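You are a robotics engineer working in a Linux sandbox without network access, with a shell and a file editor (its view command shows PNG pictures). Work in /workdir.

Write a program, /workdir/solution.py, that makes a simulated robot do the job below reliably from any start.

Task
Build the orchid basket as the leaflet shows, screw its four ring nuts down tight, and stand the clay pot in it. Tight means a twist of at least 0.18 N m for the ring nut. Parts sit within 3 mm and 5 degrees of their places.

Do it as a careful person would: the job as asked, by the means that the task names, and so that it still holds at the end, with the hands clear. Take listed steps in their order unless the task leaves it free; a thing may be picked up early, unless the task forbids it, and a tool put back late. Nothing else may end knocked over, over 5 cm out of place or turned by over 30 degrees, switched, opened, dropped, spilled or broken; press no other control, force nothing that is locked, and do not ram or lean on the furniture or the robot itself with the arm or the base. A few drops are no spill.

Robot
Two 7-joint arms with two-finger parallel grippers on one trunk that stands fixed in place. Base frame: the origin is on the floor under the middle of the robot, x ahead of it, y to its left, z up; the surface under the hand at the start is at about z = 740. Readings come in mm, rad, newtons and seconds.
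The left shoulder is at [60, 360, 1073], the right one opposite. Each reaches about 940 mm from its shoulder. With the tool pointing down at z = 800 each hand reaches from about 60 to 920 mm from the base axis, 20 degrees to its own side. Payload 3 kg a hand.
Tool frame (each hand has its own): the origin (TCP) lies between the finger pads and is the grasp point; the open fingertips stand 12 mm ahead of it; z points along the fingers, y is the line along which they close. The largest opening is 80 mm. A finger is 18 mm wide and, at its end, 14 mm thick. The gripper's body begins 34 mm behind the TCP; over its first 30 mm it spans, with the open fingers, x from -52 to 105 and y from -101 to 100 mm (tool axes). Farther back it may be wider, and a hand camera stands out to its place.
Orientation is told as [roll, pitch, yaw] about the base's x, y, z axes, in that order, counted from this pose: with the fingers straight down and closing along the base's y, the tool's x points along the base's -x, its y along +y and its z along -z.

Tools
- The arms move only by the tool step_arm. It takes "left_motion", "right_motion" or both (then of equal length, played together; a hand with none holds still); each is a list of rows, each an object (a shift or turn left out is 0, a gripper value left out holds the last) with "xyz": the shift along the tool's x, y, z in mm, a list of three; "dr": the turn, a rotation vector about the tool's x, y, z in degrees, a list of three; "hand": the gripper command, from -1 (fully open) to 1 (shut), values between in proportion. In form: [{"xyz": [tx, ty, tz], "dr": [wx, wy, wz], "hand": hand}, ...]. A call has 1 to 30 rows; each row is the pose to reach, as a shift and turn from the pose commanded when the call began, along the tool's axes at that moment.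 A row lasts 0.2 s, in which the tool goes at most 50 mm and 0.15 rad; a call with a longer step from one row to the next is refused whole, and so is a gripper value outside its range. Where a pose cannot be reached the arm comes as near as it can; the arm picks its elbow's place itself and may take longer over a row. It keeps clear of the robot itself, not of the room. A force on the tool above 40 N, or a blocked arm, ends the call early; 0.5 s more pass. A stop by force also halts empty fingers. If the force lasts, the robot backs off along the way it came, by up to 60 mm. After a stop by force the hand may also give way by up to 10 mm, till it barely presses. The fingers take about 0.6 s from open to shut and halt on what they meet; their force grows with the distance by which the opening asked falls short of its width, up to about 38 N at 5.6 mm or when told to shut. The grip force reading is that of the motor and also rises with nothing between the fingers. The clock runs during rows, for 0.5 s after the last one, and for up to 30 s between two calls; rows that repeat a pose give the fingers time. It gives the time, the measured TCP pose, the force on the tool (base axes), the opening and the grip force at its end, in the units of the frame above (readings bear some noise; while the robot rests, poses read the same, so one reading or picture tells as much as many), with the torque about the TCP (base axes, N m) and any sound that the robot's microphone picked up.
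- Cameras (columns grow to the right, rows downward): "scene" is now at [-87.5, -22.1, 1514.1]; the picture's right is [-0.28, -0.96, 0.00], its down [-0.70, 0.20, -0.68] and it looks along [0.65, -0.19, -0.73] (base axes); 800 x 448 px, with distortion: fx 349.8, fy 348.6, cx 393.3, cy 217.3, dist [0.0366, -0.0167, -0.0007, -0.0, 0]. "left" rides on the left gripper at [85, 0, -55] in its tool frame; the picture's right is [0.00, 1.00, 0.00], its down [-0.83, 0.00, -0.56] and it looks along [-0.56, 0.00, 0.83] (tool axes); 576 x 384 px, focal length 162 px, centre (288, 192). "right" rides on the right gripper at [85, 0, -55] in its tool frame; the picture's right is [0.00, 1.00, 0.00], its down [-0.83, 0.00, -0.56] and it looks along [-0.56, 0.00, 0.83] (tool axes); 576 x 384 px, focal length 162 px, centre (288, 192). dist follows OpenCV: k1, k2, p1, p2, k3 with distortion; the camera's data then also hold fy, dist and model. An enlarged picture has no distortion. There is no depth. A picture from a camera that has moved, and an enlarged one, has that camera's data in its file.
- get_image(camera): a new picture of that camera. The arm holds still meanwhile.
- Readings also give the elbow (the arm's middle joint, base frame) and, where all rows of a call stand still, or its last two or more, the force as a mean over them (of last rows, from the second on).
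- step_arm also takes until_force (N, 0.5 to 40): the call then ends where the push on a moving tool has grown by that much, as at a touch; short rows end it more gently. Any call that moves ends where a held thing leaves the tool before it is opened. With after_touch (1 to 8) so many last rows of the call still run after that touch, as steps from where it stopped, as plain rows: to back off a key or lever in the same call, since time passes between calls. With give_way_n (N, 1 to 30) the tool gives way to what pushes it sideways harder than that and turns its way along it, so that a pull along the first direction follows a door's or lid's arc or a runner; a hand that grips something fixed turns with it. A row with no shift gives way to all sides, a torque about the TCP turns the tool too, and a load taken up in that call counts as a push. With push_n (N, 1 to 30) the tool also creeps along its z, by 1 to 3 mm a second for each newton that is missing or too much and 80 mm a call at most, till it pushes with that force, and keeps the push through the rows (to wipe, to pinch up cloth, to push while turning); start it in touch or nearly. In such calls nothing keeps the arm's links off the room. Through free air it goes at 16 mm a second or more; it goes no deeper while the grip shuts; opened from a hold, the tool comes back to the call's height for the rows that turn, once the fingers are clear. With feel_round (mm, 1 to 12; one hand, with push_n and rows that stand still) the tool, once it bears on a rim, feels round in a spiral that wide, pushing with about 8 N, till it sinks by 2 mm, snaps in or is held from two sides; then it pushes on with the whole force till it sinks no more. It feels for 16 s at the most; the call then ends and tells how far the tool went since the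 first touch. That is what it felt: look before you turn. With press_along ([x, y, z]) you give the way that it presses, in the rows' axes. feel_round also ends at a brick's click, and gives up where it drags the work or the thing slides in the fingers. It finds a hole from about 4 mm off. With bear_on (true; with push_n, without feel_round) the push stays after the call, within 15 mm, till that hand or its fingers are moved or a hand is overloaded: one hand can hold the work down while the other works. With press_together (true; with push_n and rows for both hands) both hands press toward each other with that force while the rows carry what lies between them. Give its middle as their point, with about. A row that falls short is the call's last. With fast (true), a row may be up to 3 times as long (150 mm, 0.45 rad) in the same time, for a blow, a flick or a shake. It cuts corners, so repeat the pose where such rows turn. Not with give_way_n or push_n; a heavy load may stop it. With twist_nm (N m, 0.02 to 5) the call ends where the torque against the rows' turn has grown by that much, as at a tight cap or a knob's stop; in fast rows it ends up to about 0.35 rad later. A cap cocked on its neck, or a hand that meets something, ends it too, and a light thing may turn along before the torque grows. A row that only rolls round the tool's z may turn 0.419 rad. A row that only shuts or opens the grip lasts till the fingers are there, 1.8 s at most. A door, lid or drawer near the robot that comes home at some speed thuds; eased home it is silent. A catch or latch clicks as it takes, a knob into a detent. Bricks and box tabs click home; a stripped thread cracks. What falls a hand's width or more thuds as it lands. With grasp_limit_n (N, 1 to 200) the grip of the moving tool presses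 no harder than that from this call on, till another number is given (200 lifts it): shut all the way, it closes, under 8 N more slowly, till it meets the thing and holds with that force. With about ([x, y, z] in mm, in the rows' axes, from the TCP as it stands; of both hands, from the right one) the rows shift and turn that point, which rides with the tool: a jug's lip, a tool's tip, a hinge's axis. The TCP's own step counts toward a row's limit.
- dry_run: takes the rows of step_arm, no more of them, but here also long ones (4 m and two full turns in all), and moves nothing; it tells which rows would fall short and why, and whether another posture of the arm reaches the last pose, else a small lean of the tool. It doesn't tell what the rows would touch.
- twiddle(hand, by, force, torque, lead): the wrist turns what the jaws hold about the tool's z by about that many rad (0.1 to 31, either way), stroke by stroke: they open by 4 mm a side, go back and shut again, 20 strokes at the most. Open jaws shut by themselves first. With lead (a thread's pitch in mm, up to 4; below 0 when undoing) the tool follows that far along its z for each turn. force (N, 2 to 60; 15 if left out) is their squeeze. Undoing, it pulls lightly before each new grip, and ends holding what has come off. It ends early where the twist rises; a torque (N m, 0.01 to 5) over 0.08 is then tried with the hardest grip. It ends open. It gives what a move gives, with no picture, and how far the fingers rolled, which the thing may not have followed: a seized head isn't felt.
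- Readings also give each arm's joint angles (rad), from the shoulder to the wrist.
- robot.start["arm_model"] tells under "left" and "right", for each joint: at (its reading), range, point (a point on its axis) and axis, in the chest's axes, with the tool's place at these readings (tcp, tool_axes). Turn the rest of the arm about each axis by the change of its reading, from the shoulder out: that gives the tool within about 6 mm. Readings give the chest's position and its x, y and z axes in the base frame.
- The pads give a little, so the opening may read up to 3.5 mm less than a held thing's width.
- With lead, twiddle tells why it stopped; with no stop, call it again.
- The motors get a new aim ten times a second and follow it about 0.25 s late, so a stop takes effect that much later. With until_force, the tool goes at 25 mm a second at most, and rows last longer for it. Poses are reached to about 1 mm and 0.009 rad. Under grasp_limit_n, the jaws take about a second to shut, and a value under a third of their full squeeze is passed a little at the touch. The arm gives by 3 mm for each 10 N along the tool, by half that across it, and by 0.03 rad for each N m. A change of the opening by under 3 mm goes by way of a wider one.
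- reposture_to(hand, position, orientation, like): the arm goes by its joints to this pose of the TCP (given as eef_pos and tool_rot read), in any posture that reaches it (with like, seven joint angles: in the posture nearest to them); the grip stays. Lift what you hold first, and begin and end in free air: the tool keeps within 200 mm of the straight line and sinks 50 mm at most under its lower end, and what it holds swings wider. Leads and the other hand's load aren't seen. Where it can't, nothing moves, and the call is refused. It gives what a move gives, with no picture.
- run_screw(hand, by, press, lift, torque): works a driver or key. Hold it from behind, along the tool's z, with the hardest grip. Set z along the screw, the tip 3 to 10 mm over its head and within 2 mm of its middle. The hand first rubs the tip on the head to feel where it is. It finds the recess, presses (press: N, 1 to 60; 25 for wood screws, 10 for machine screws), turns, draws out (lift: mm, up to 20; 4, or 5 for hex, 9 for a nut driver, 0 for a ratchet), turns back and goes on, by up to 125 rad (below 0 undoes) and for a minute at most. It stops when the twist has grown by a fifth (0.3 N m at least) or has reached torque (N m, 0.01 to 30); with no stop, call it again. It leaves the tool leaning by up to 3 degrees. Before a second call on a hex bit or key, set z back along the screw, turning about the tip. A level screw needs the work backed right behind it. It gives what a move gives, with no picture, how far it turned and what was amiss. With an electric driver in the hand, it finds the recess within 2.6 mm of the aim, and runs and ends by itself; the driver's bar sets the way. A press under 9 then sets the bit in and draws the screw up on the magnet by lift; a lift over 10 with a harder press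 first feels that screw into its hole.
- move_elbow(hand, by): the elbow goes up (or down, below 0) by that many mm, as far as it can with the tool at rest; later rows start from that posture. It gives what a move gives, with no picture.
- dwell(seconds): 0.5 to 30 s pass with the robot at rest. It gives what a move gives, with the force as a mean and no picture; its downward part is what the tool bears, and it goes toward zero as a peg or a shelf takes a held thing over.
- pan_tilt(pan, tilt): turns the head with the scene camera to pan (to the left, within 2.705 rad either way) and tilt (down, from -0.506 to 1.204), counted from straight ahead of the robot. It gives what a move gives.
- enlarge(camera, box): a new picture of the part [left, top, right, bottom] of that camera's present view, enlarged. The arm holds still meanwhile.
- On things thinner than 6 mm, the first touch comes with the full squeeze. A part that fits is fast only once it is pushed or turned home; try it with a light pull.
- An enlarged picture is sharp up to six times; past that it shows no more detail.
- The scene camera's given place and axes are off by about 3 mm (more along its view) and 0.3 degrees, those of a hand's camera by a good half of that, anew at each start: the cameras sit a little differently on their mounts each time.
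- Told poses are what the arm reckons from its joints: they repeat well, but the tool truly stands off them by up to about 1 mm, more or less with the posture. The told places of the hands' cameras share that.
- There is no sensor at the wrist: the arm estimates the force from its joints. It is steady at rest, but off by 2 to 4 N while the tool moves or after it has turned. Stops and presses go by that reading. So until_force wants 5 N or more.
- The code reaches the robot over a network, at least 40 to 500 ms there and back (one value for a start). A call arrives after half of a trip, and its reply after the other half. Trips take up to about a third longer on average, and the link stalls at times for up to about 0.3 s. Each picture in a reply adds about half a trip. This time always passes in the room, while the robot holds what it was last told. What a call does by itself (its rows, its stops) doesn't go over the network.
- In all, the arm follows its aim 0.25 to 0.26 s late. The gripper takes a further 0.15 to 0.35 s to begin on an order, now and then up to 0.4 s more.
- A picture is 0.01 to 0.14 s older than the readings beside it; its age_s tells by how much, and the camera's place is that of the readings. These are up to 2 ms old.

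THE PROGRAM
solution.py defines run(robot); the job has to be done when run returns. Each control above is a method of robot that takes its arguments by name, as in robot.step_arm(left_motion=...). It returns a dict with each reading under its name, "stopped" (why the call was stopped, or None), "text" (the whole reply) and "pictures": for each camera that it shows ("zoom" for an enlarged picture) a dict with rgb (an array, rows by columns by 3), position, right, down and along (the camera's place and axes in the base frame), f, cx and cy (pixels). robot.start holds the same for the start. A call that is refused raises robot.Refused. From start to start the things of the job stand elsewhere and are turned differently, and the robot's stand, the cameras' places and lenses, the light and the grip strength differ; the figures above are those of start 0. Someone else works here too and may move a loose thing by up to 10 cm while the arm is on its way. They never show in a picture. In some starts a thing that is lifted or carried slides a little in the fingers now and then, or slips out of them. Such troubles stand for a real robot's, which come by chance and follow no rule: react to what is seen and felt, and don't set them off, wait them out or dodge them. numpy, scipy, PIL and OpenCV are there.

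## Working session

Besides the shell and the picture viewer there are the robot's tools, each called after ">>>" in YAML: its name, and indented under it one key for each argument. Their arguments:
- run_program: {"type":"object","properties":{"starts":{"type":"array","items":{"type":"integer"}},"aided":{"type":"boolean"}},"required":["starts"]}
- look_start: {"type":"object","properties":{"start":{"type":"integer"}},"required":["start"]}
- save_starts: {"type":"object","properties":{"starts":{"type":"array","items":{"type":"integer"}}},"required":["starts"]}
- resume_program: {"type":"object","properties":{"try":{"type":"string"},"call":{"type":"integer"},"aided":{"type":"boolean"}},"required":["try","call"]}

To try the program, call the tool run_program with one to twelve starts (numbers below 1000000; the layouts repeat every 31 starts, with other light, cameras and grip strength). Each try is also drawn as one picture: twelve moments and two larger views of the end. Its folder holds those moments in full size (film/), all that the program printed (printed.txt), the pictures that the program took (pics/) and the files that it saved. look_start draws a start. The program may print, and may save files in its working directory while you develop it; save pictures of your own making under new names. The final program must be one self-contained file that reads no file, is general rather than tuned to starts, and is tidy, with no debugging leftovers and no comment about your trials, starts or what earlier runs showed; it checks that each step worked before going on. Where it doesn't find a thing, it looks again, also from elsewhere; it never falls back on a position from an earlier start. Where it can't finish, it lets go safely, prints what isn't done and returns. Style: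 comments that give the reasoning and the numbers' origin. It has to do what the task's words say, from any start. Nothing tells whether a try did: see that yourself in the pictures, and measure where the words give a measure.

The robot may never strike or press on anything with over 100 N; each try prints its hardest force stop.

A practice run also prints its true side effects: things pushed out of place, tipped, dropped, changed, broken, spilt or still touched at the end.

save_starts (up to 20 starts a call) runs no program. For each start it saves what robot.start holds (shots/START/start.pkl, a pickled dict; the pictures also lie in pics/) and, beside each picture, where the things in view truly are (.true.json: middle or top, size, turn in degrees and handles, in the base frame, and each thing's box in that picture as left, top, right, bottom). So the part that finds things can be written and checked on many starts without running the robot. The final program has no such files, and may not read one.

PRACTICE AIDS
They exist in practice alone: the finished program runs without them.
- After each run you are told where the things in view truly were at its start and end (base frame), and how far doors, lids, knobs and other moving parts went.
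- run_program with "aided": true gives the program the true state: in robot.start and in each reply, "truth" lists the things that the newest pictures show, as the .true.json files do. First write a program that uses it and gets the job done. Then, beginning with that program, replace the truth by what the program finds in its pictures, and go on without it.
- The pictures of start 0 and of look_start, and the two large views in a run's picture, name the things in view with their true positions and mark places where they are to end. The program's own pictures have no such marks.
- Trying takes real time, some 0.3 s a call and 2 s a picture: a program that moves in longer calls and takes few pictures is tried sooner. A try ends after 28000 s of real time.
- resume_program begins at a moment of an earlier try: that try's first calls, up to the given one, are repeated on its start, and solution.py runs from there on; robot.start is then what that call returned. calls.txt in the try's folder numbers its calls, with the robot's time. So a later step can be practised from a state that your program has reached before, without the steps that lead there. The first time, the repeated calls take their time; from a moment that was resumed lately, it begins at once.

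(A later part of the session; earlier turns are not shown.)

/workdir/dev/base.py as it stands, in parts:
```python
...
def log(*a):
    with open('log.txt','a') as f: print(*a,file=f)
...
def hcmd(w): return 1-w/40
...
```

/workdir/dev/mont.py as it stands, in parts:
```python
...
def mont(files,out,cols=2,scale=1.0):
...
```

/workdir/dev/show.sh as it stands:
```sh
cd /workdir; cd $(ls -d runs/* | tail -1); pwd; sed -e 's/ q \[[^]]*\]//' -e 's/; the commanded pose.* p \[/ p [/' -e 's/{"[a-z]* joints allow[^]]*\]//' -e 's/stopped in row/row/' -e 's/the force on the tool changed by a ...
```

```bash
cd /workdir; cat dev/e8.py; cat dev/top.py dev/lay.py dev/o1.py dev/mont.py; cat shots/0/pics/000_scene.true.json | head -c 2500
```

```text
def run(robot):
    A=Arm(robot,'right'); L=Arm(robot,'left'); out=[]
    for x,z,pitch in ((545,1072,.3),(725,1095,0)):
        r=robot.step_arm(**both(A,L,[x,-260,z],[x,130,z],down(0,pitch)))
        for H in (A,L):
            H.read(r); H.p=H.pm.copy(); H.R=H.Rm.copy(); st(H,r)
            z_=robot.enlarge(camera=H.side,box=[144,43,432,235]); out.append(dict(pic=z_['pictures']['zoom'],p=H.pm,R=H.Rm,truth=z_.get('truth')))
    pickle.dump(out,open('survey.pkl','wb'))
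def both(A,L,pa,pl,R):
    a=A.rows(pa,R); l=L.rows(pl,R); n=max(len(a),len(l))
    return dict(right_motion=a+[a[-1]]*(n-len(a)),left_motion=l+[l[-1]]*(n-len(l)))
import sys; sys.path.insert(0,'/workdir/dev')
from lay import *; from mont import mont
import cv2
def project(c,P):
    d=np.asarray(P,float)-c['position']; z=d@c['along']; x=d@c['right']/z; y=d@c['down']/z
    if 'dist' in c:
        k1,k2,p1,p2,k3=c['dist']; r2=x*x+y*y; g=1+k1*r2+k2*r2*r2+k3*r2**3
        x,y=x*g+2*p1*x*y+p2*(r2+2*x*x),y*g+p1*(r2+2*y*y)+2*p2*x*y
    return np.stack([c['cx']+c['f']*x,c['cy']+c.get('fy',c['f'])*y],-1)
def ortho(c,z=740,x0=200,x1=1100,y0=-750,y1=450,s=3):
    X,Y=np.meshgrid(np.arange(x1,x0,-s),np.arange(y1,y0,-s),indexing='ij')
    u=project(c,np.stack([X,Y,np.full(X.shape,z)],-1)).astype(np.float32)
    return cv2.remap(c['rgb'][...,::-1],u[...,0],u[...,1],cv2.INTER_LINEAR)
if __name__=='__main__':
  ims=[]
  for s in range(31):
    d=pickle.load(open(f'/workdir/shots/{s}/start.pkl','rb')); T=things(s)
    im=ortho(d['pictures']['scene'])
    px=lambda x,y:(int((450-y)/3),int((1100-x)/3))
    for t in T:
        x,y,_=t['centre']; b=cv2.boxPoints(((x,y),t['size'][:2],t['yaw']))
        cv2.polylines(im,[np.array([px(*p) for p in b])],True,{'d':(0,0,255),'p':(0,255,255),'r':(0,255,0),'c':(255,0,255),'b':(255,0,0)}[t['name'][0]],1)
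    for sy in(360,-360): cv2.circle(im,px(60,sy),int(806/3),(255,255,0),1)
    cv2.putText(im,str(s),(5,20),0,.7,(0,0,255),2)
    ims.append(im)
    far=[(t['name'],t['centre'][:2],t['yaw'],int(np.hypot(t['centre'][0]-60,t['centre'][1]-360)),int(np.hypot(t['centre'][0]-60,t['centre'][1]+360))) for t in T]
    print(s,len(T),[f for f in far if min(f[3:])>750], 'basket',[f[1:] for f in far if f[0][0]=='b'])
  mont(ims[:16],'/workdir/v/m1.png',4); mont(ims[16:],'/workdir/v/m2.png',4)
import json,pickle,glob,numpy as np
def things(s):
    out=[]
    for c in ['scene','right','left']:
        for t in json.load(open(f'/workdir/shots/{s}/pics/000_{c}.true.json'))['things']:
            if not any(t['name']==o['name'] and t['centre']==o['centre'] for o in out): out.append(t)
    return out
if __name__=='__main__':
  for s in range(21):
    T=things(s); d=pickle.load(open(f'/workdir/shots/{s}/start.pkl','rb'))
    from collections import Counter
    print(s,dict(Counter((t['name'],tuple(t['size'])) for t in T)))
    print('   ',[(t['name'],t['centre'],t['yaw']) for t in T if t['name'] in('basket floor','clay pot')], d['left_eef_pos'],d['right_eef_pos'],d['head pan, tilt'],d['chest position'])
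import sys; sys.path.insert(0,'/workdir/dev')
from top import *
def orth(c,z=740,s=2):
    X,Y=np.meshgrid(np.arange(1140,200,-s),np.arange(500,-720,-s),indexing='ij')
    u=project(c,np.stack([X,Y,np.full(X.shape,z)],-1)).astype(np.float32)
    return cv2.remap(c['rgb'],u[...,0],u[...,1],cv2.INTER_LINEAR)
ims=[]
for st in (32,35,55):
    S=pickle.load(open(f'/workdir/runs/013_start{st}/survey.pkl','rb'))
    O=[orth(v['pic']) for v in S]; F=[]
    for o in O:
        L=np.log(cv2.GaussianBlur(o.astype(np.float32),(0,0),.7)+4); ok=o.sum(2)>0
        w=L[...,0]-L[...,2]; g=L[...,1]-L[...,2]
        w-=np.median(w[ok]); g-=np.median(g[ok])
        F.append((np.clip(np.dstack([128+0*w,128+g*400,128+w*400]),0,255)*ok[...,None]).astype(np.uint8))
    for Q in ([o[...,::-1] for o in O],F):
        im=Q[2].copy(); im[:,:290]=Q[3][:,:290]; im[270:,290:]=Q[0][270:,290:]; im[270:,:290]=Q[1][270:,:290]; ims.append(im)
mont(ims,'/workdir/v/m1.png',2,1.0)
import sys,cv2,numpy as np
def mont(files,out,cols=2,scale=1.0):
    ims=[cv2.imread(f) if isinstance(f,str) else f for f in files]
    ims=[cv2.resize(i,None,fx=scale,fy=scale,interpolation=cv2.INTER_AREA if scale<1 else cv2.INTER_CUBIC) for i in ims]
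    h=max(i.shape[0] for i in ims); w=max(i.shape[1] for i in ims)
    rows=(len(ims)+cols-1)//cols
    M=np.zeros((rows*h,cols*w,3),np.uint8)
    for k,i in enumerate(ims):
        M[k//cols*h:k//cols*h+i.shape[0],k%cols*w:k%cols*w+i.shape[1]]=i
    cv2.imwrite(out,M)
if __name__=='__main__':
    mont(sys.argv[4:],sys.argv[1],int(sys.argv[2]),float(sys.argv[3]))
{"time_s": 0.0, "things": [{"name": "basket floor", "centre": [665.0, -214.0, 792.0], "size": [160.0, 150.0, 105.0], "yaw": 142.0, "tilt": 0, "foot_top_z": [740.0, 845.0], "box": [352, 160, 416, 228]}, {"name": "dark slat", "centre": [515.0, -89.0, 748.0], "size": [160.0, 18.0, 16.0], "yaw": 88.0, "tilt": 0, "foot_top_z": [740.0, 756.0], "box": [325, 238, 384, 257]}, {"name": "dark slat", "centre": [563.0, 42.0, 748.0], "size": [160.0, 18.0, 16.0], "yaw": -83.0, "tilt": 0, "foot_top_z": [740.0, 756.0], "box": [276, 232, 335, 258]}, {"name": "pale slat", "centre": [474.0, -341.0, 748.0], "size": [160.0, 18.0, 16.0], "yaw": -112.0, "tilt": 0, "foot_top_z": [740.0, 756.0], "box": [417, 232, 475, 244]}, {"name": "pale slat", "centre": [580.0, -477.0, 748.0], "size": [160.0, 18.0, 16.0], "yaw": -90.0, "tilt": 0, "foot_top_z": [740.0, 756.0], "box": [449, 195, 499, 212]}, {"name": "dark slat", "centre": [622.0, 71.0, 748.0], "size": [160.0, 18.0, 16.0], "yaw": -85.0, "tilt": 0, "foot_top_z": [740.0, 756.0], "box": [263, 220, 321, 243]}, {"name": "dark slat", "centre": [688.0, 37.0, 748.0], "size": [160.0, 18.0, 16.0], "yaw": 90.0, "tilt": 0, "foot_top_z": [740.0, 756.0], "box": [275, 204, 330, 222]}, {"name": "pale slat", "centre": [503.0, -534.0, 748.0], "size": [160.0, 18.0, 16.0], "yaw": -95.0, "tilt": 0, "foot_top_z": [740.0, 756.0], "box": [476, 209, 529, 225]}, {"name": "pale slat", "centre": [683.0, -451.0, 748.0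], "size": [160.0, 18.0, 16.0], "yaw": -56.0, "tilt": 0, "foot_top_z": [740.0, 756.0], "box": [436, 169, 469, 200]}, {"name": "dark slat", "centre": [734.0, 20.0, 748.0], "size": [160.0, 18.0, 16.0], "yaw": -89.0, "tilt": 0, "foot_top_z": [740.0, 756.0], "box": [279, 193, 332, 211]}, {"name": "dark slat", "centre": [884.0, 105.0, 748.0], "size": [160.0, 18.0, 16.0], "yaw": -77.0, "tilt": 0, "foot_top_z": [740.0, 756.0], "box": [250, 166, 300, 188]}, {"name": "clay pot", "centre": [842.0, -518.0, 785.0], "size": [100.0, 98.0, 90.0], "yaw": 147.0, "tilt": 0, "foot_top_z": [740.0, 830.0], "box": [441, 128, 470, 160]}, {"name": "ring nut", "centre": [441.0, -79.0, 761.0], "size": [33.0, 20.0, 42.0], "yaw": -137.0, "tilt": 0, "foot_top_z": [740.0, 782.0], "box": [352, 261, 362, 274]}, {"name": "ring nut", "centre": [463.0, 32.0, 761.0], "size": [33.0, 20.0, 42.0], "yaw": 68.0, "tilt": 0, "foot_top_z": [740.0, 782.0], "box": [307, 264, 319, 277]}, {"name": "ring nut", "centre": [456.0, -506.0, 761.0], "size": [33.0, 20.0, 42.0], "yaw": -5.0, "tilt": 0, 
```

View /workdir/start0/pics/000_scene.png

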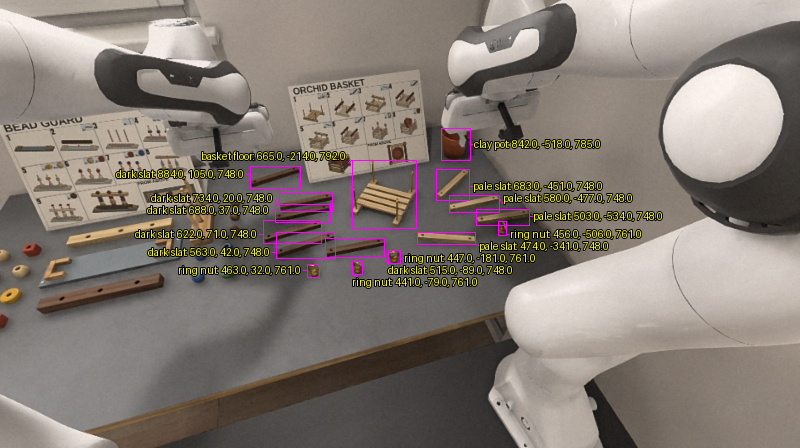

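```bash
cd /workdir; cat solution.py | tail -50; cat runs/014_start30/log.txt | cut -c1-600; ls runs/014_start30 runs/014_start30/*/ | head -40
```

```text
    return dict(position=A.pm+A.Rm@CAMP,right=M[0],down=M[1],along=M[2],f=162.,cx=288.,cy=192.)
def zoom(A,pts,name,margin=4,minw=96):
    c=cam(A); u=np.array([proj(c,p) for p in pts]); lo=u.min(0)-margin; hi=u.max(0)+margin
    w=min(576,max(hi[0]-lo[0],(hi[1]-lo[1])*1.5,minw)); h=w/1.5; m=(lo+hi)/2
    l=int(np.clip(m[0]-w/2,0,576-w)); t=int(np.clip(m[1]-h/2,0,384-h))
    r=A.robot.enlarge(camera=A.side,box=[l,t,int(l+w),int(t+h)])
    pickle.dump(dict(pic=r['pictures']['zoom'],p=A.pm,R=A.Rm,truth=r.get('truth')),open(name+'.pkl','wb'))
    return r
def hcmd(w): return 1-w/40
def rods(b,z=845):
    a=math.radians(b['yaw']); e=np.array([math.cos(a),math.sin(a),0]); f=np.array([-e[1],e[0],0]); c=np.array([*b['centre'][:2],z])
    return [c+66*(i*e+j*f) for i,j in((1,1),(1,-1),(-1,-1),(-1,1))]
def find(r,name,near=None):
    T=[t for t in r['truth'] if t['name']==name]
    return min(T,key=lambda t:np.hypot(*(np.array(t['centre'][:2])-near))) if near is not None else T[0]
def ang(a): return (a+math.pi)%(2*math.pi)-math.pi
def psi(a,mid=1.2): return mid+ang(2*(a-mid))/2
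Z=np.array([0,0,1.])
def yaw_of(R): return math.atan2(-R[1,0],-R[0,0])
def goy(A,p,yaw,**kw):
    if abs(yaw-A.yaw)>2: goy(A,(A.p+p)/2,(yaw+A.yaw)/2,**kw)
    A.yaw=yaw
    return A.go(p,down(yaw),**kw)
def shot(A,box,name):
    r=A.robot.enlarge(camera=A.side,box=box)
    pickle.dump(dict(pic=r['pictures']['zoom'],p=A.pm,R=A.Rm,truth=r.get('truth')),open(name+'.pkl','wb')); return r
def nuts(r): return [(t['centre'],t['yaw'],t['tilt']) for t in r['truth'] if t['centre'][2]>840 or t['name'][0]=='b']
def run(robot):
    r0=robot.dwell(seconds=0.5); robot.start.update(r0)
    A=Arm(robot,'right'); A.yaw=0; A.R=down(0); L=Arm(robot,'left')
    r=A.go(A.p+[0,-2,0],down(0)); 
    r=goy(A,A.p,2.8,astep=.4)
    r=A.go(A.p-Z*25,until_force=5,step=3); st(A,r,'touch')
    Rh=Rot.from_rotvec([-math.pi/4,0,0]).as_matrix()@down(-math.pi/2)
    r=L.go([350,230,930],Rh); st(L,r,'L1')
    r=L.go([350,135,862],Rh,hand=1); st(L,r,'L2')
    r=L.go(L.p-Z*20,Rh,until_force=6,step=3); st(L,r,'L3')
    r=L.go(L.p-Z*2.5,Rh,hold=2); st(L,r,'L4')
    turn=lambda a0:[{'dr':[0,0,a0+22.5*(k+1)],'xyz':[0,0,(k+1)/16]} for k in range(8)]
    r=robot.step_arm(right_motion=turn(0),push_n=5)
    for i in range(16):
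        rows=[{'hand':hcmd(44)}]+[{'dr':[0,0,-22.5*(k+1)]} for k in range(8)]+[{'dr':[0,0,-180],'hand':1}]+turn(-180)
        r=robot.step_arm(right_motion=rows,twist_nm=0.35); A.read(r)
        log(i,r['clock'],r['stopped'],r['right_eef_pos'],r['right_tool_rot'],r['right_ft_torque'],r['right_ft_force'],r['left_ft_force'],nuts(r))
        if r['stopped']: break
    for k in range(16):
        r=robot.step_arm(right_motion=[{'dr':[0,0,4]}]*3); A.read(r); log(k,r['stopped'],round(math.degrees(r['right_tool_rot'][2]),1),r['right_ft_torque'],r['right_ft_force'],r['right_opening'],nuts(r),[l for l in r['text'].split('\n') if 'sound' in l or 'hear' in l or 'crack' in l])
    r=shot(A,[216,160,360,256],'end'); log(nuts(r))
    r=robot.step_arm(right_motion=[{'hand':hcmd(46)}]); st(A,r)
    r=robot.step_arm(right_motion=[{'xyz':[0,0,-40]}]); st(A,r);  log(nuts(r))
touch t 293.7 stop stopped in row 8 (right hand): the force on the tool changed by as much as was asked; the commanded pose now lies on the row's line, as far along as the tool got p [445.9, 1.0, 869.8] rot [-0.004, -0.002, 2.799] F [-0.3, 1.6, 1.2] T [-0.08, -0.09, -0.08] open 5.3 32.4 q [-1.585, -0.387, 2.36, 2.283, 0.476, 0.628, -2.382] {"right joints allow a turn about the tool's z of": [4.887, -1.396]}
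L1 t 297.1 stop None p [349.0, 230.1, 930.0] rot [0.009, -0.784, -1.581] F [-2.6, 1.9, -1.5] T [0.15, -0.27, -0.15] open 28.1 0.1 q [1.124, -1.101, -1.552, 3.032, -0.693, 0.555, -1.154] {"left joints allow a turn about the tool's z of": [0.0, -3.142]}
L2 t 298.6 stop None p [350.2, 229.2, 929.1] rot [0.005, -0.783, -1.576] F [-2.3, 1.1, -1.8] T [0.18, -0.26, -0.24] open 0.0 24.3 q [1.134, -1.094, -1.555, 3.03, -0.691, 0.546, -1.15] {'left hand out of reach, approached as far as the arm can': "row 1 (row 1: the arm would meet the robot's body; short by 38.0 mm and 0.0 rad)", "left joints allow a turn about the tool's z of": [0.0, -3.142]}
L3 t 300.1 stop None p [350.1, 228.9, 925.7] rot [0.005, -0.783, -1.576] F [-0.2, 0.4, 0.1] T [0.0, 0.05, 0.07] open 0.0 23.7 q [1.141, -1.073, -1.562, 3.032, -0.675, 0.525, -1.171] {'left hand out of reach, approached as far as the arm can': "row 3 (row 3: the arm would meet the robot's body; short by 5.0 mm and 0.0 rad)", "left joints allow a turn about the tool's z of": [0.0, -3.142]}
L4 t 301.4 stop None p [350.1, 229.0, 925.7] rot [0.005, -0.783, -1.576] F [-0.1, 0.2, -0.2] T [0.0, 0.04, 0.07] open 0.0 24.6 q [1.141, -1.073, -1.562, 3.032, -0.675, 0.525, -1.171] {"left joints allow a turn about the tool's z of": [0.0, -3.142]}
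0 310.4 None [445.8, 1.2, 867.2] [0.005, -0.003, -0.34] [-0.13, -0.07, 0.15] [-0.8, -0.3, -0.2] [-1.1, -0.6, 0.7] [([380.0, 68.0, 792.0], -90.0, 0), ([445.0, 1.0, 862.0], 161.0, 0)]
1 315.9 None [445.4, 0.9, 867.1] [0.007, -0.004, -0.34] [-0.06, 0.01, -0.21] [-1.7, 0.3, -0.3] [-0.6, -0.7, 0.5] [([380.0, 68.0, 792.0], -90.0, 0), ([445.0, 1.0, 861.0], -19.0, 0)]
2 321.7 None [445.5, 0.8, 866.3] [0.005, -0.003, -0.344] [-0.06, 0.07, 0.06] [1.3, -0.4, 1.1] [-0.7, 0.6, 0.4] [([380.0, 68.0, 792.0], -91.0, 0), ([446.0, 1.0, 861.0], 160.0, 0)]
3 327.5 None [445.6, 1.2, 865.8] [0.004, -0.003, -0.342] [0.07, 0.11, 0.07] [-0.1, -1.6, 0.1] [-1.4, 0.9, 1.4] [([380.0, 68.0, 792.0], -91.0, 0), ([445.0, 2.0, 860.0], -19.0, 0)]
4 333.2 None [446.1, 1.0, 865.1] [0.004, -0.002, -0.342] [0.03, -0.18, -0.2] [-1.6, -0.3, 0.9] [-1.3, 0.5, 2.0] [([381.0, 68.0, 792.0], -91.0, 0), ([446.0, 1.0, 860.0], 161.0, 0)]
5 340.7 None [446.3, 1.1, 864.6] [0.003, -0.003, -0.339] [-0.09, 0.0, 0.21] [0.8, 1.2, -1.7] [-1.8, -0.2, 0.8] [([381.0, 69.0, 792.0], -91.0, 0), ([446.0, 1.0, 859.0], -19.0, 0)]
6 346.5 None [445.9, 0.7, 864.7] [0.005, -0.002, -0.342] [0.11, 0.05, -0.06] [-1.2, -1.2, 0.6] [-0.2, -0.6, 0.9] [([381.0, 69.0, 792.0], -91.0, 0), ([445.0, 1.0, 859.0], 161.0, 0)]
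7 352.1 None [445.2, 0.7, 863.9] [0.003, -0.003, -0.34] [0.05, -0.02, -0.16] [0.1, 0.4, -0.5] [-1.3, -0.2, 0.8] [([381.0, 69.0, 792.0], -92.0, 0), ([445.0, 1.0, 858.0], -19.0, 0)]
8 359.7 None [445.5, 1.2, 863.6] [0.003, -0.003, -0.34] [-0.03, 0.08, 0.09] [-0.5, -1.5, 0.3] [-1.5, 0.4, 1.3] [([382.0, 70.0, 792.0], -92.0, 0), ([446.0, 2.0, 858.0], 161.0, 0)]
9 365.6 None [445.7, 0.7, 863.5] [0.003, -0.003, -0.34] [-0.26, 0.03, -0.02] [-0.2, 1.4, 1.7] [-1.1, -0.7, 0.7] [([382.0, 70.0, 792.0], -92.0, 0), ([445.0, 1.0, 857.0], -19.0, 0)]
10 371.2 None [445.5, 0.9, 863.1] [0.002, -0.004, -0.337] [0.24, 0.08, -0.09] [-1.1, -1.4, 2.6] [-0.4, -0.3, 1.0] [([382.0, 70.0, 792.0], -92.0, 0), ([445.0, 1.0, 857.0], 161.0, 0)]
11 377.5 None [446.6, 1.2, 862.9] [0.005, -0.002, -0.337] [-0.02, -0.02, 0.26] [0.1, -0.8, 3.3] [0.4, -0.8, 2.0] [([538.0, -19.0, 792.0], 122.0, 0), ([447.0, 1.0, 857.0], -19.0, 0)]
12 383.3 None [446.3, 1.3, 862.3] [0.009, -0.002, -0.339] [-0.02, 0.04, 0.12] [-2.0, 0.2, 2.6] [-0.2, -0.5, 1.9] [([353.0, 18.0, 792.0], -55.0, 0), ([445.0, 2.0, 857.0], 161.0, 0)]
13 389.1 None [446.3, 1.0, 861.9] [0.007, 0.0, -0.337] [-0.13, -0.08, 0.15] [-1.1, 0.2, 2.6] [0.3, -0.8, 2.0] [([539.0, -11.0, 792.0], 128.0, 0), ([447.0, 1.0, 857.0], -18.0, 0)]
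14 394.9 None [446.6, 1.6, 861.1] [0.007, 0.0, -0.342] [-0.08, -0.1, 0.08] [2.3, 0.1, 2.7] [-0.9, -0.9, 1.9] [([353.0, 15.0, 792.0], -53.0, 0), ([445.0, 2.0, 857.0], 161.0, 0)]
15 400.6 None [446.2, 1.2, 860.4] [0.007, 0.0, -0.338] [0.14, 0.2, 0.03] [1.2, 0.1, 2.1] [-0.2, -0.4, 1.0] [([540.0, -10.0, 792.0], 128.0, 0), ([447.0, 1.0, 857.0], -19.0, 0)]
0 None -23.2 [0.17, -0.01, 0.21] [-2.0, -0.8, 3.1] 5.3 [([539.0, -15.0, 792.0], 125.0, 0), ([447.0, 1.0, 857.0], -22.0, 0)] []
1 None -27.2 [-0.03, 0.02, 0.15] [0.5, 1.8, 3.6] 5.3 [([537.0, -21.0, 792.0], 121.0, 0), ([446.0, 1.0, 857.0], -26.0, 0)] []
2 None -31.2 [0.14, 0.0, 0.12] [-0.4, -1.7, 3.9] 5.3 [([535.0, -27.0, 792.0], 117.0, 0), ([446.0, 1.0, 857.0], -30.0, 0)] []
3 None -35.0 [0.13, 0.1, 0.14] [0.5, -0.3, 3.0] 5.3 [([533.0, -32.0, 792.0], 114.0, 0), ([446.0, 2.0, 857.0], -34.0, 0)] []
4 None -39.0 [0.24, 0.25, 0.08] [-1.0, -0.8, 3.7] 5.3 [([530.0, -39.0, 792.0], 110.0, 0), ([446.0, 1.0, 857.0], -38.0, 0)] []
5 None -42.9 [0.1, -0.04, 0.07] [-1.1, -0.7, 3.1] 5.3 [([528.0, -44.0, 792.0], 106.0, 0), ([446.0, 1.0, 857.0], -42.0, 0)] []
6 None -47.1 [0.29, 0.16, 0.07] [-0.6, -0.9, 3.2] 5.3 [([524.0, -49.0, 792.0], 102.0, 0), ([446.0, 1.0, 857.0], -46.0, 0)] []
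7 None -51.3 [0.29, 0.21, 0.06] [0.8, -0.6, 2.9] 5.3 [([520.0, -56.0, 792.0], 98.0, 0), ([446.0, 0.0, 857.0], -51.0, 0)] []
8 None -55.0 [0.23, 0.25, 0.12] [1.2, -0.6, 3.2] 5.3 [([517.0, -60.0, 792.0], 94.0, 0), ([446.0, 1.0, 857.0], -54.0, 0)] []
9 None -59.0 [0.22, 0.17, 0.16] [0.3, -0.4, 3.2] 5.3 [([512.0, -64.0, 792.0], 91.0, 0), ([446.0, 1.0, 857.0], -58.0, 0)] []
10 None -62.9 [0.45, 0.14, 0.08] [-0.5, -1.7, 4.9] 5.3 [([508.0, -69.0, 792.0], 87.0, 0), ([446.0, 1.0, 857.0], -62.0, 0)] []
11 None -67.2 [0.26, 0.09, 0.19] [1.3, 1.3, 2.6] 5.3 [([503.0, -73.0, 792.0], 83.0, 0), ([446.0, 1.0, 857.0], -66.0, 0)] []
12 None -71.2 [0.36, 0.18, 0.12] [0.2, -1.7, 3.9] 5.3 [([498.0, -77.0, 792.0], 79.0, 0), ([446.0, 0.0, 857.0], -70.0, 0)] []
13 None -75.2 [0.21, 0.18, 0.21] [-0.6, -0.9, 4.5] 5.3 [([493.0, -80.0, 792.0], 75.0, 0), ([446.0, 1.0, 857.0], -74.0, 0)] []
14 None -79.1 [0.37, 0.16, 0.08] [1.8, -1.9, 3.3] 5.3 [([487.0, -83.0, 792.0], 71.0, 0), ([446.0, 1.0, 857.0], -78.0, 0)] []
15 None -83.2 [0.29, 0.01, 0.1] [0.1, -1.1, 4.6] 5.3 [([481.0, -86.0, 792.0], 67.0, 0), ([446.0, 0.0, 857.0], -82.0, 0)] []
[([481.0, -86.0, 792.0], 67.0, 0), ([446.0, 0.0, 857.0], -82.0, 0)]
 t 425.3 stop None p [445.9, 1.0, 860.2] rot [0.002, 0.005, -1.454] F [0.5, -1.8, 0.5] T [0.29, 0.16, -0.11] open 46.2 0.1 q [-1.11, -0.977, 1.826, 2.206, 1.192, 1.045, 1.457] {"right joints allow a turn about the tool's z of": [0.524, -5.585]}
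 t 426.3 stop None p [446.0, 0.5, 899.5] rot [0.003, 0.005, -1.454] F [0.8, -2.4, 0.6] T [0.37, 0.22, -0.12] open 46.2 0.0 q [-1.054, -0.955, 1.724, 2.211, 1.129, 1.107, 1.484] {"right joints allow a turn about the tool's z of": [0.524, -5.76]}
[([481.0, -86.0, 792.0], 67.0, 0), ([446.0, 0.0, 857.0], -82.0, 0)]
runs/014_start30:
calls.txt
end.pkl
film
film.png
log.txt
pics
printed.txt
solution.py

runs/014_start30/film/:
00_285s.png
01_301s.png
02_301s.png
03_322s.png
04_341s.png
05_360s.png
06_360s.png
07_383s.png
08_405s.png
09_426s.png
10_426s.png
11_426s.png

runs/014_start30/pics/:
192_zoom.json
192_zoom.png
241_zoom.json
241_zoom.png
```

```bash
cd /workdir; cut -c1-150 runs/014_start30/calls.txt | sed -n '150,180p'; head -c 1500 runs/014_start30/calls.txt
```

```text
150 282.4 s step_arm
151 283.8 s step_arm
152 284.1 s enlarge
153 285.4 s step_arm
154 285.7 s enlarge
155 287.1 s dwell
156 288.1 s step_arm
157 289.8 s step_arm
158 291.4 s step_arm
159 293.7 s step_arm
160 297.1 s step_arm
161 298.6 s step_arm
162 300.1 s step_arm
163 301.4 s step_arm
164 304.4 s step_arm
165 310.4 s step_arm
166 315.9 s step_arm
167 321.7 s step_arm
168 327.5 s step_arm
169 333.2 s step_arm
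170 340.7 s step_arm
171 346.5 s step_arm
172 352.1 s step_arm
173 359.7 s step_arm
174 365.6 s step_arm
175 371.2 s step_arm
176 377.5 s step_arm
177 383.3 s step_arm
178 389.1 s step_arm
179 394.9 s step_arm
180 400.6 s step_arm
1 2.1 s step_arm
2 4.6 s step_arm
3 7.0 s step_arm
4 8.3 s step_arm
5 9.7 s step_arm
6 11.6 s step_arm
7 14.8 s step_arm
8 16.6 s step_arm
9 18.0 s step_arm
10 19.3 s step_arm
11 22.0 s step_arm
12 24.6 s step_arm
13 27.8 s step_arm
14 28.1 s enlarge
15 29.6 s step_arm
16 31.3 s step_arm
17 32.7 s step_arm
18 34.3 s step_arm
19 37.7 s step_arm
20 37.9 s enlarge
21 39.4 s step_arm
22 44.2 s step_arm
23 45.5 s step_arm
24 46.9 s step_arm
25 49.7 s step_arm
26 51.1 s step_arm
27 52.8 s step_arm
28 54.2 s step_arm
29 56.0 s step_arm
30 58.9 s step_arm
31 59.2 s enlarge
32 60.7 s step_arm
33 65.4 s step_arm
34 67.1 s step_arm
35 68.5 s step_arm
36 71.2 s step_arm
37 74.3 s step_arm
38 74.6 s enlarge
39 76.1 s step_arm
40 77.9 s step_arm
41 79.5 s step_arm
42 81.2 s step_arm
43 83.7 s step_arm
44 84.0 s enlarge
45 85.5 s step_arm
46 89.9 s step_arm
47 91.6 s step_arm
48 93.0 s step_arm
49 97.1 s step_arm
50 97.4 s enlarge
51 99.6 s step_arm
52 101.4 s step_arm
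53 102.8 s step_arm
54 104.4 s step_arm
55 108.4 s step_arm
56 108.6 s enlarge
57 110.9 s step_arm
58 112.3 s step_arm
59 113.7 s step_arm
60 114.6 s step_arm
61 118.0 s step_arm
62 121.7 s step_arm
63 123.8 s step_arm
64 125.6 s step_arm
65 127.0 s step_arm
66 128.7 s step_arm
67 131.7 s step_arm
68 132.0 s enlarge
69 133.7 s step_arm
70 137.2 s step_arm
71 138.6 s step_arm
72 140.0 s step_arm
73 143.2 s step_arm
74 144.6 s step_arm
75 146.4 s step_arm
76 147.8 s step_arm
77 149.4 s step_arm
78 152.6 s step_arm
79 152.8 s en
```

```bash
cd /workdir; cat > dev/e9.py <<'E'
def nuts(r): return [(t['centre'],t['yaw'],t['tilt']) for t in r['truth'] if t['centre'][2]>840 or t['name'][0]=='b']
def rel(r):
    n=nuts(r); return round((n[1][1]-n[0][1])%360)
def run(robot):
    def rep(tag,r):
        log(tag,r['clock'],(r['stopped'] or '')[:60],round(math.degrees(r['right_tool_rot'][2]),1),r['right_eef_pos'],'T',r['right_ft_torque'],'F',r['right_ft_force'],r['right_opening'],nuts(r),rel(r),[l for l in r['text'].split('\n') if 'sound' in l or 'hear' in l or 'crack' in l])
    rows=[{'hand':hcmd(44)}]+[{'dr':[0,0,-22.5*(k+1)]} for k in range(8)]+[{'dr':[0,0,-180],'hand':1}]
    r=robot.step_arm(right_motion=rows); rep('regrip',r)
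    r=robot.step_arm(right_motion=[{}]*4,push_n=25,bear_on=True); rep('push',r)
    for k in range(20):
        r=robot.step_arm(right_motion=[{'dr':[0,0,6]}]*3,push_n=25,bear_on=True); rep(k,r)
    r=robot.step_arm(right_motion=[{'hand':hcmd(46)}]+[{}]*3); rep('open',r)
    r=robot.step_arm(right_motion=[{'xyz':[0,0,-40]}]); rep('up',r)
E
cat dev/base.py dev/b2.py dev/e9.py > solution.py
```

```text
(no output)
```

>>> resume_program:
  try: "runs/014_start30"
  call: 175
  aided: true

```text
start 30: the program ran to its end; ended at 408 s after 24 calls; force stops 0; side effects: none; picture: runs/015_start30/film.png
truly, at the start (base frame, mm): basket floor middle [635.0, -85.0, 792.0], turned -99.0 degrees; dark slat middle [463.0, 235.0, 748.0], turned -93.0 degrees; dark slat middle [564.0, 121.0, 748.0], turned -74.0 degrees; pale slat middle [518.0, -235.0, 748.0], turned 91.0 degrees; pale slat middle [531.0, -442.0, 748.0], turned -5.0 degrees; dark slat middle [631.0, 154.0, 748.0], turned -87.0 degrees; dark slat middle [676.0, 108.0, 748.0], turned -95.0 degrees; pale slat middle [578.0, -272.0, 748.0], turned -107.0 degrees; pale slat middle [665.0, -359.0, 748.0], turned -93.0 degrees; dark slat middle [719.0, 108.0, 748.0], turned -92.0 degrees; dark slat middle [761.0, 27.0, 748.0], turned -95.0 degrees; clay pot middle [765.0, -335.0, 785.0], turned 90.0 degrees; ring nut middle [508.0, -31.0, 761.0], turned 0.0 degrees; ring nut middle [646.0, -211.0, 761.0], turned 122.0 degrees; ring nut middle [778.0, -208.0, 761.0], turned -125.0 degrees; ring nut middle [410.0, -84.0, 761.0], turned -4.0 degrees
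truly, at the end (base frame, mm): basket floor middle [441.0, 95.0, 792.0], turned -130.0 degrees; dark slat middle [398.0, 45.0, 764.0], turned -40.0 degrees; dark slat middle [483.0, 145.0, 764.0], turned -40.0 degrees; pale slat middle [390.0, 137.0, 780.0], turned 50.0 degrees; pale slat middle [491.0, 53.0, 780.0], turned 50.0 degrees; dark slat middle [399.0, 45.0, 796.0], turned -40.0 degrees; dark slat middle [483.0, 146.0, 796.0], turned -40.0 degrees; pale slat middle [390.0, 138.0, 812.0], turned -130.0 degrees; pale slat middle [491.0, 53.0, 812.0], turned -130.0 degrees; dark slat middle [398.0, 45.0, 828.0], turned -40.0 degrees; dark slat middle [483.0, 145.0, 828.0], turned -40.0 degrees; ring nut middle [449.0, 2.0, 857.0], turned 57.0 degrees; ring nut middle [646.0, -211.0, 761.0], turned 122.0 degrees; ring nut middle [778.0, -208.0, 761.0], turned -125.0 degrees; ring nut middle [410.0, -84.0, 761.0], turned -4.0 degrees; green disc bead middle [530.0, 345.0, 748.0], turned -90.0 degrees
```

```bash
cd /workdir; sh dev/show.sh
```

```text
/workdir/runs/015_start30
regrip 375.9  160.7 [446.3, 0.8, 863.0] T [-0.44, -0.25, 0.07] F [-1.8, 1.9, 0.2] 5.3 [([382.0, 70.0, 792.0], -92.0, 0), ([445.0, 1.0, 857.0], 161.0, 0)] 253 []
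push 377.5  160.7 [446.5, 0.8, 862.9] T [-0.65, -0.21, 0.08] F [-5.7, -2.6, 24.1] 5.3 [([382.0, 70.0, 792.0], -92.0, 0), ([446.0, 2.0, 857.0], 161.0, 0)] 253 []
0 378.9  154.7 [446.7, 0.9, 862.7] T [-0.57, -0.2, 0.07] F [-6.5, -2.7, 25.1] 5.3 [([382.0, 70.0, 792.0], -92.0, 0), ([446.0, 2.0, 857.0], 155.0, 0)] 247 []
1 380.2  148.7 [447.1, 1.1, 862.7] T [-0.52, -0.33, 0.09] F [-6.6, -4.3, 23.5] 5.3 [([382.0, 70.0, 792.0], -92.0, 0), ([446.0, 2.0, 857.0], 149.0, 0)] 241 []
2 381.6  142.9 [447.3, 1.2, 862.6] T [-0.48, -0.41, 0.15] F [-7.1, -3.7, 23.7] 5.3 [([383.0, 70.0, 793.0], -92.0, 0), ([446.0, 2.0, 857.0], 144.0, 0)] 236 []
3 383.0  136.9 [447.0, 1.3, 862.6] T [-0.55, -0.17, 0.15] F [-5.4, -3.6, 25.1] 5.3 [([382.0, 71.0, 792.0], -92.0, 0), ([446.0, 2.0, 857.0], 138.0, 0)] 230 []
4 384.4  130.9 [447.1, 1.3, 862.6] T [-0.6, -0.1, 0.18] F [-5.5, -3.7, 25.1] 5.3 [([383.0, 71.0, 792.0], -92.0, 0), ([446.0, 2.0, 857.0], 132.0, 0)] 224 []
5 385.8  125.2 [447.0, 1.4, 862.5] T [-0.59, -0.32, 0.24] F [-6.9, -2.3, 24.7] 5.4 [([383.0, 71.0, 792.0], -92.0, 0), ([446.0, 2.0, 857.0], 126.0, 0)] 218 []
6 387.1  119.4 [447.0, 1.5, 862.5] T [-0.59, -0.15, 0.28] F [-5.2, -3.2, 24.8] 5.4 [([383.0, 71.0, 792.0], -92.0, 0), ([446.0, 2.0, 857.0], 121.0, 0)] 213 []
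7 388.6  113.4 [447.0, 1.4, 862.3] T [-0.51, -0.06, 0.39] F [-4.1, -0.1, 24.3] 5.8 [([383.0, 71.0, 792.0], -93.0, 0), ([446.0, 3.0, 857.0], 116.0, 0)] 209 []
8 389.9  107.4 [447.8, 1.5, 862.2] T [-0.36, -0.03, 0.46] F [-2.7, -0.9, 26.2] 5.6 [([391.0, 77.0, 792.0], -98.0, 0), ([447.0, 3.0, 857.0], 110.0, 0)] 208 []
9 391.3  101.8 [448.0, 0.9, 859.8] T [-0.38, -0.11, 0.58] F [-2.9, -3.2, 25.6] 6.6 [([391.0, 77.0, 792.0], -98.0, 0), ([447.0, 3.0, 857.0], 108.0, 0)] 206 []
10 392.7  95.6 [447.8, 1.0, 859.7] T [-0.53, -0.06, 0.54] F [-2.4, -2.7, 24.8] 6.6 [([391.0, 77.0, 792.0], -98.0, 0), ([447.0, 3.0, 857.0], 102.0, 0)] 200 []
11 394.1  89.6 [447.7, 1.0, 859.7] T [-0.45, 0.23, 0.48] F [-1.8, -3.1, 25.2] 7.3 [([391.0, 78.0, 792.0], -98.0, 0), ([447.0, 3.0, 857.0], 98.0, 0)] 196 []
12 395.4  83.6 [448.3, 1.3, 859.7] T [-0.4, -0.07, 0.56] F [-1.1, -1.9, 24.6] 7.5 [([400.0, 83.0, 792.0], -104.0, 0), ([448.0, 3.0, 857.0], 92.0, 0)] 196 []
13 396.8  77.4 [448.6, 1.2, 859.7] T [-0.38, 0.03, 0.51] F [0.9, -1.0, 26.9] 7.5 [([409.0, 87.0, 792.0], -110.0, 0), ([449.0, 3.0, 857.0], 86.0, 0)] 196 []
14 398.2  71.4 [448.6, 1.1, 859.7] T [-0.34, -0.03, 0.68] F [0.4, -2.9, 23.0] 7.7 [([412.0, 89.0, 792.0], -112.0, 0), ([449.0, 3.0, 857.0], 81.0, 0)] 193 []
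15 399.6  65.4 [448.7, 1.0, 859.7] T [-0.25, -0.13, 0.59] F [-0.5, -3.5, 23.8] 7.8 [([420.0, 91.0, 792.0], -117.0, 0), ([449.0, 3.0, 857.0], 75.0, 0)] 192 []
16 400.9  59.4 [448.6, 1.2, 859.7] T [-0.2, 0.09, 0.58] F [0.9, -1.9, 23.8] 8.7 [([421.0, 92.0, 792.0], -118.0, 0), ([449.0, 3.0, 857.0], 72.0, 0)] 190 []
17 402.3  53.4 [448.7, 0.8, 859.7] T [-0.16, 0.01, 0.52] F [-0.7, -4.0, 25.3] 8.8 [([431.0, 94.0, 792.0], -124.0, 0), ([449.0, 2.0, 857.0], 66.0, 0)] 190 []
18 403.7  48.1 [448.5, 1.1, 859.6] T [0.04, 0.14, 0.8] F [2.2, -1.8, 25.0] 9.9 [([431.0, 94.0, 792.0], -124.0, 0), ([449.0, 2.0, 857.0], 63.0, 0)] 187 []
19 405.1  41.6 [448.6, 1.0, 859.6] T [-0.11, -0.13, 0.56] F [-0.3, -2.6, 23.8] 9.9 [([441.0, 95.0, 792.0], -130.0, 0), ([449.0, 2.0, 857.0], 57.0, 0)] 187 []
open 407.0  40.6 [445.9, 1.3, 849.2] T [0.01, -0.25, 0.04] F [-1.7, 0.6, -0.6] 45.7 [([441.0, 95.0, 792.0], -130.0, 0), ([449.0, 2.0, 857.0], 57.0, 0)] 187 []
up 408.1  40.5 [446.2, 0.5, 889.4] T [-0.08, -0.24, -0.01] F [-2.0, 1.1, -1.9] 45.7 [([441.0, 95.0, 792.0], -130.0, 0), ([449.0, 2.0, 857.0], 57.0, 0)] 187 []
```

```bash
cd /workdir; python3 - <<'E'
import sys; sys.path.insert(0,'dev')
from mont import mont; import cv2
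ims=[cv2.imread(f'shots/{s}/pics/000_right.png')[0:240,108:468] for s in range(30)]
mont(ims,'v/m1.png',6,0.8)
E
```

```text
(no output)
```

View /workdir/v/m1.png

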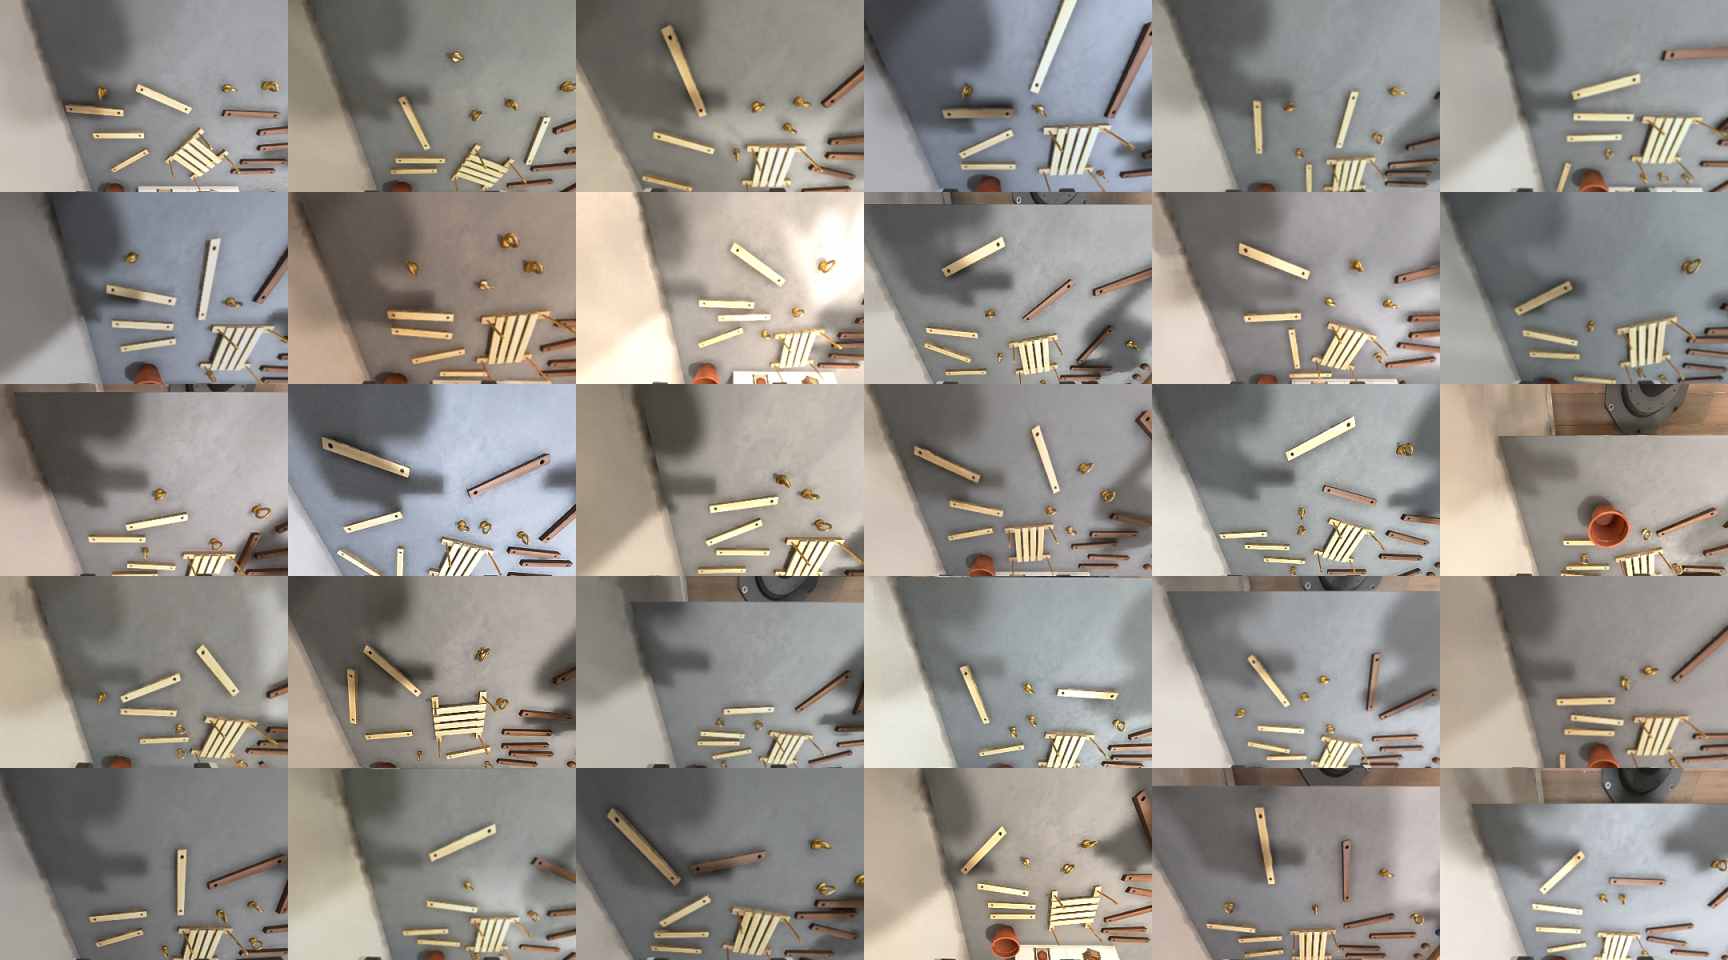

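```bash
cd /workdir; python3 - <<'E'
import sys,pickle; sys.path.insert(0,'dev')
from mont import mont; import cv2
L=lambda f:pickle.load(open(f,'rb'))['pic']['rgb'][...,::-1].copy()
ims=[L('runs/008_start30/held0.pkl'),L('runs/008_start30/held2.pkl'),L('runs/009_start30/held9.pkl'),L('runs/009_start30/nutpre.pkl'),L('runs/009_start30/nutheld.pkl'),L('runs/009_start30/nutover.pkl'),L('runs/009_start30/pot1.pkl'),L('runs/009_start30/pot2.pkl'),L('runs/008_start30/pre0.pkl')]
mont(ims,'v/m1.png',3,1.0)
E
```

```text
(no output)
```

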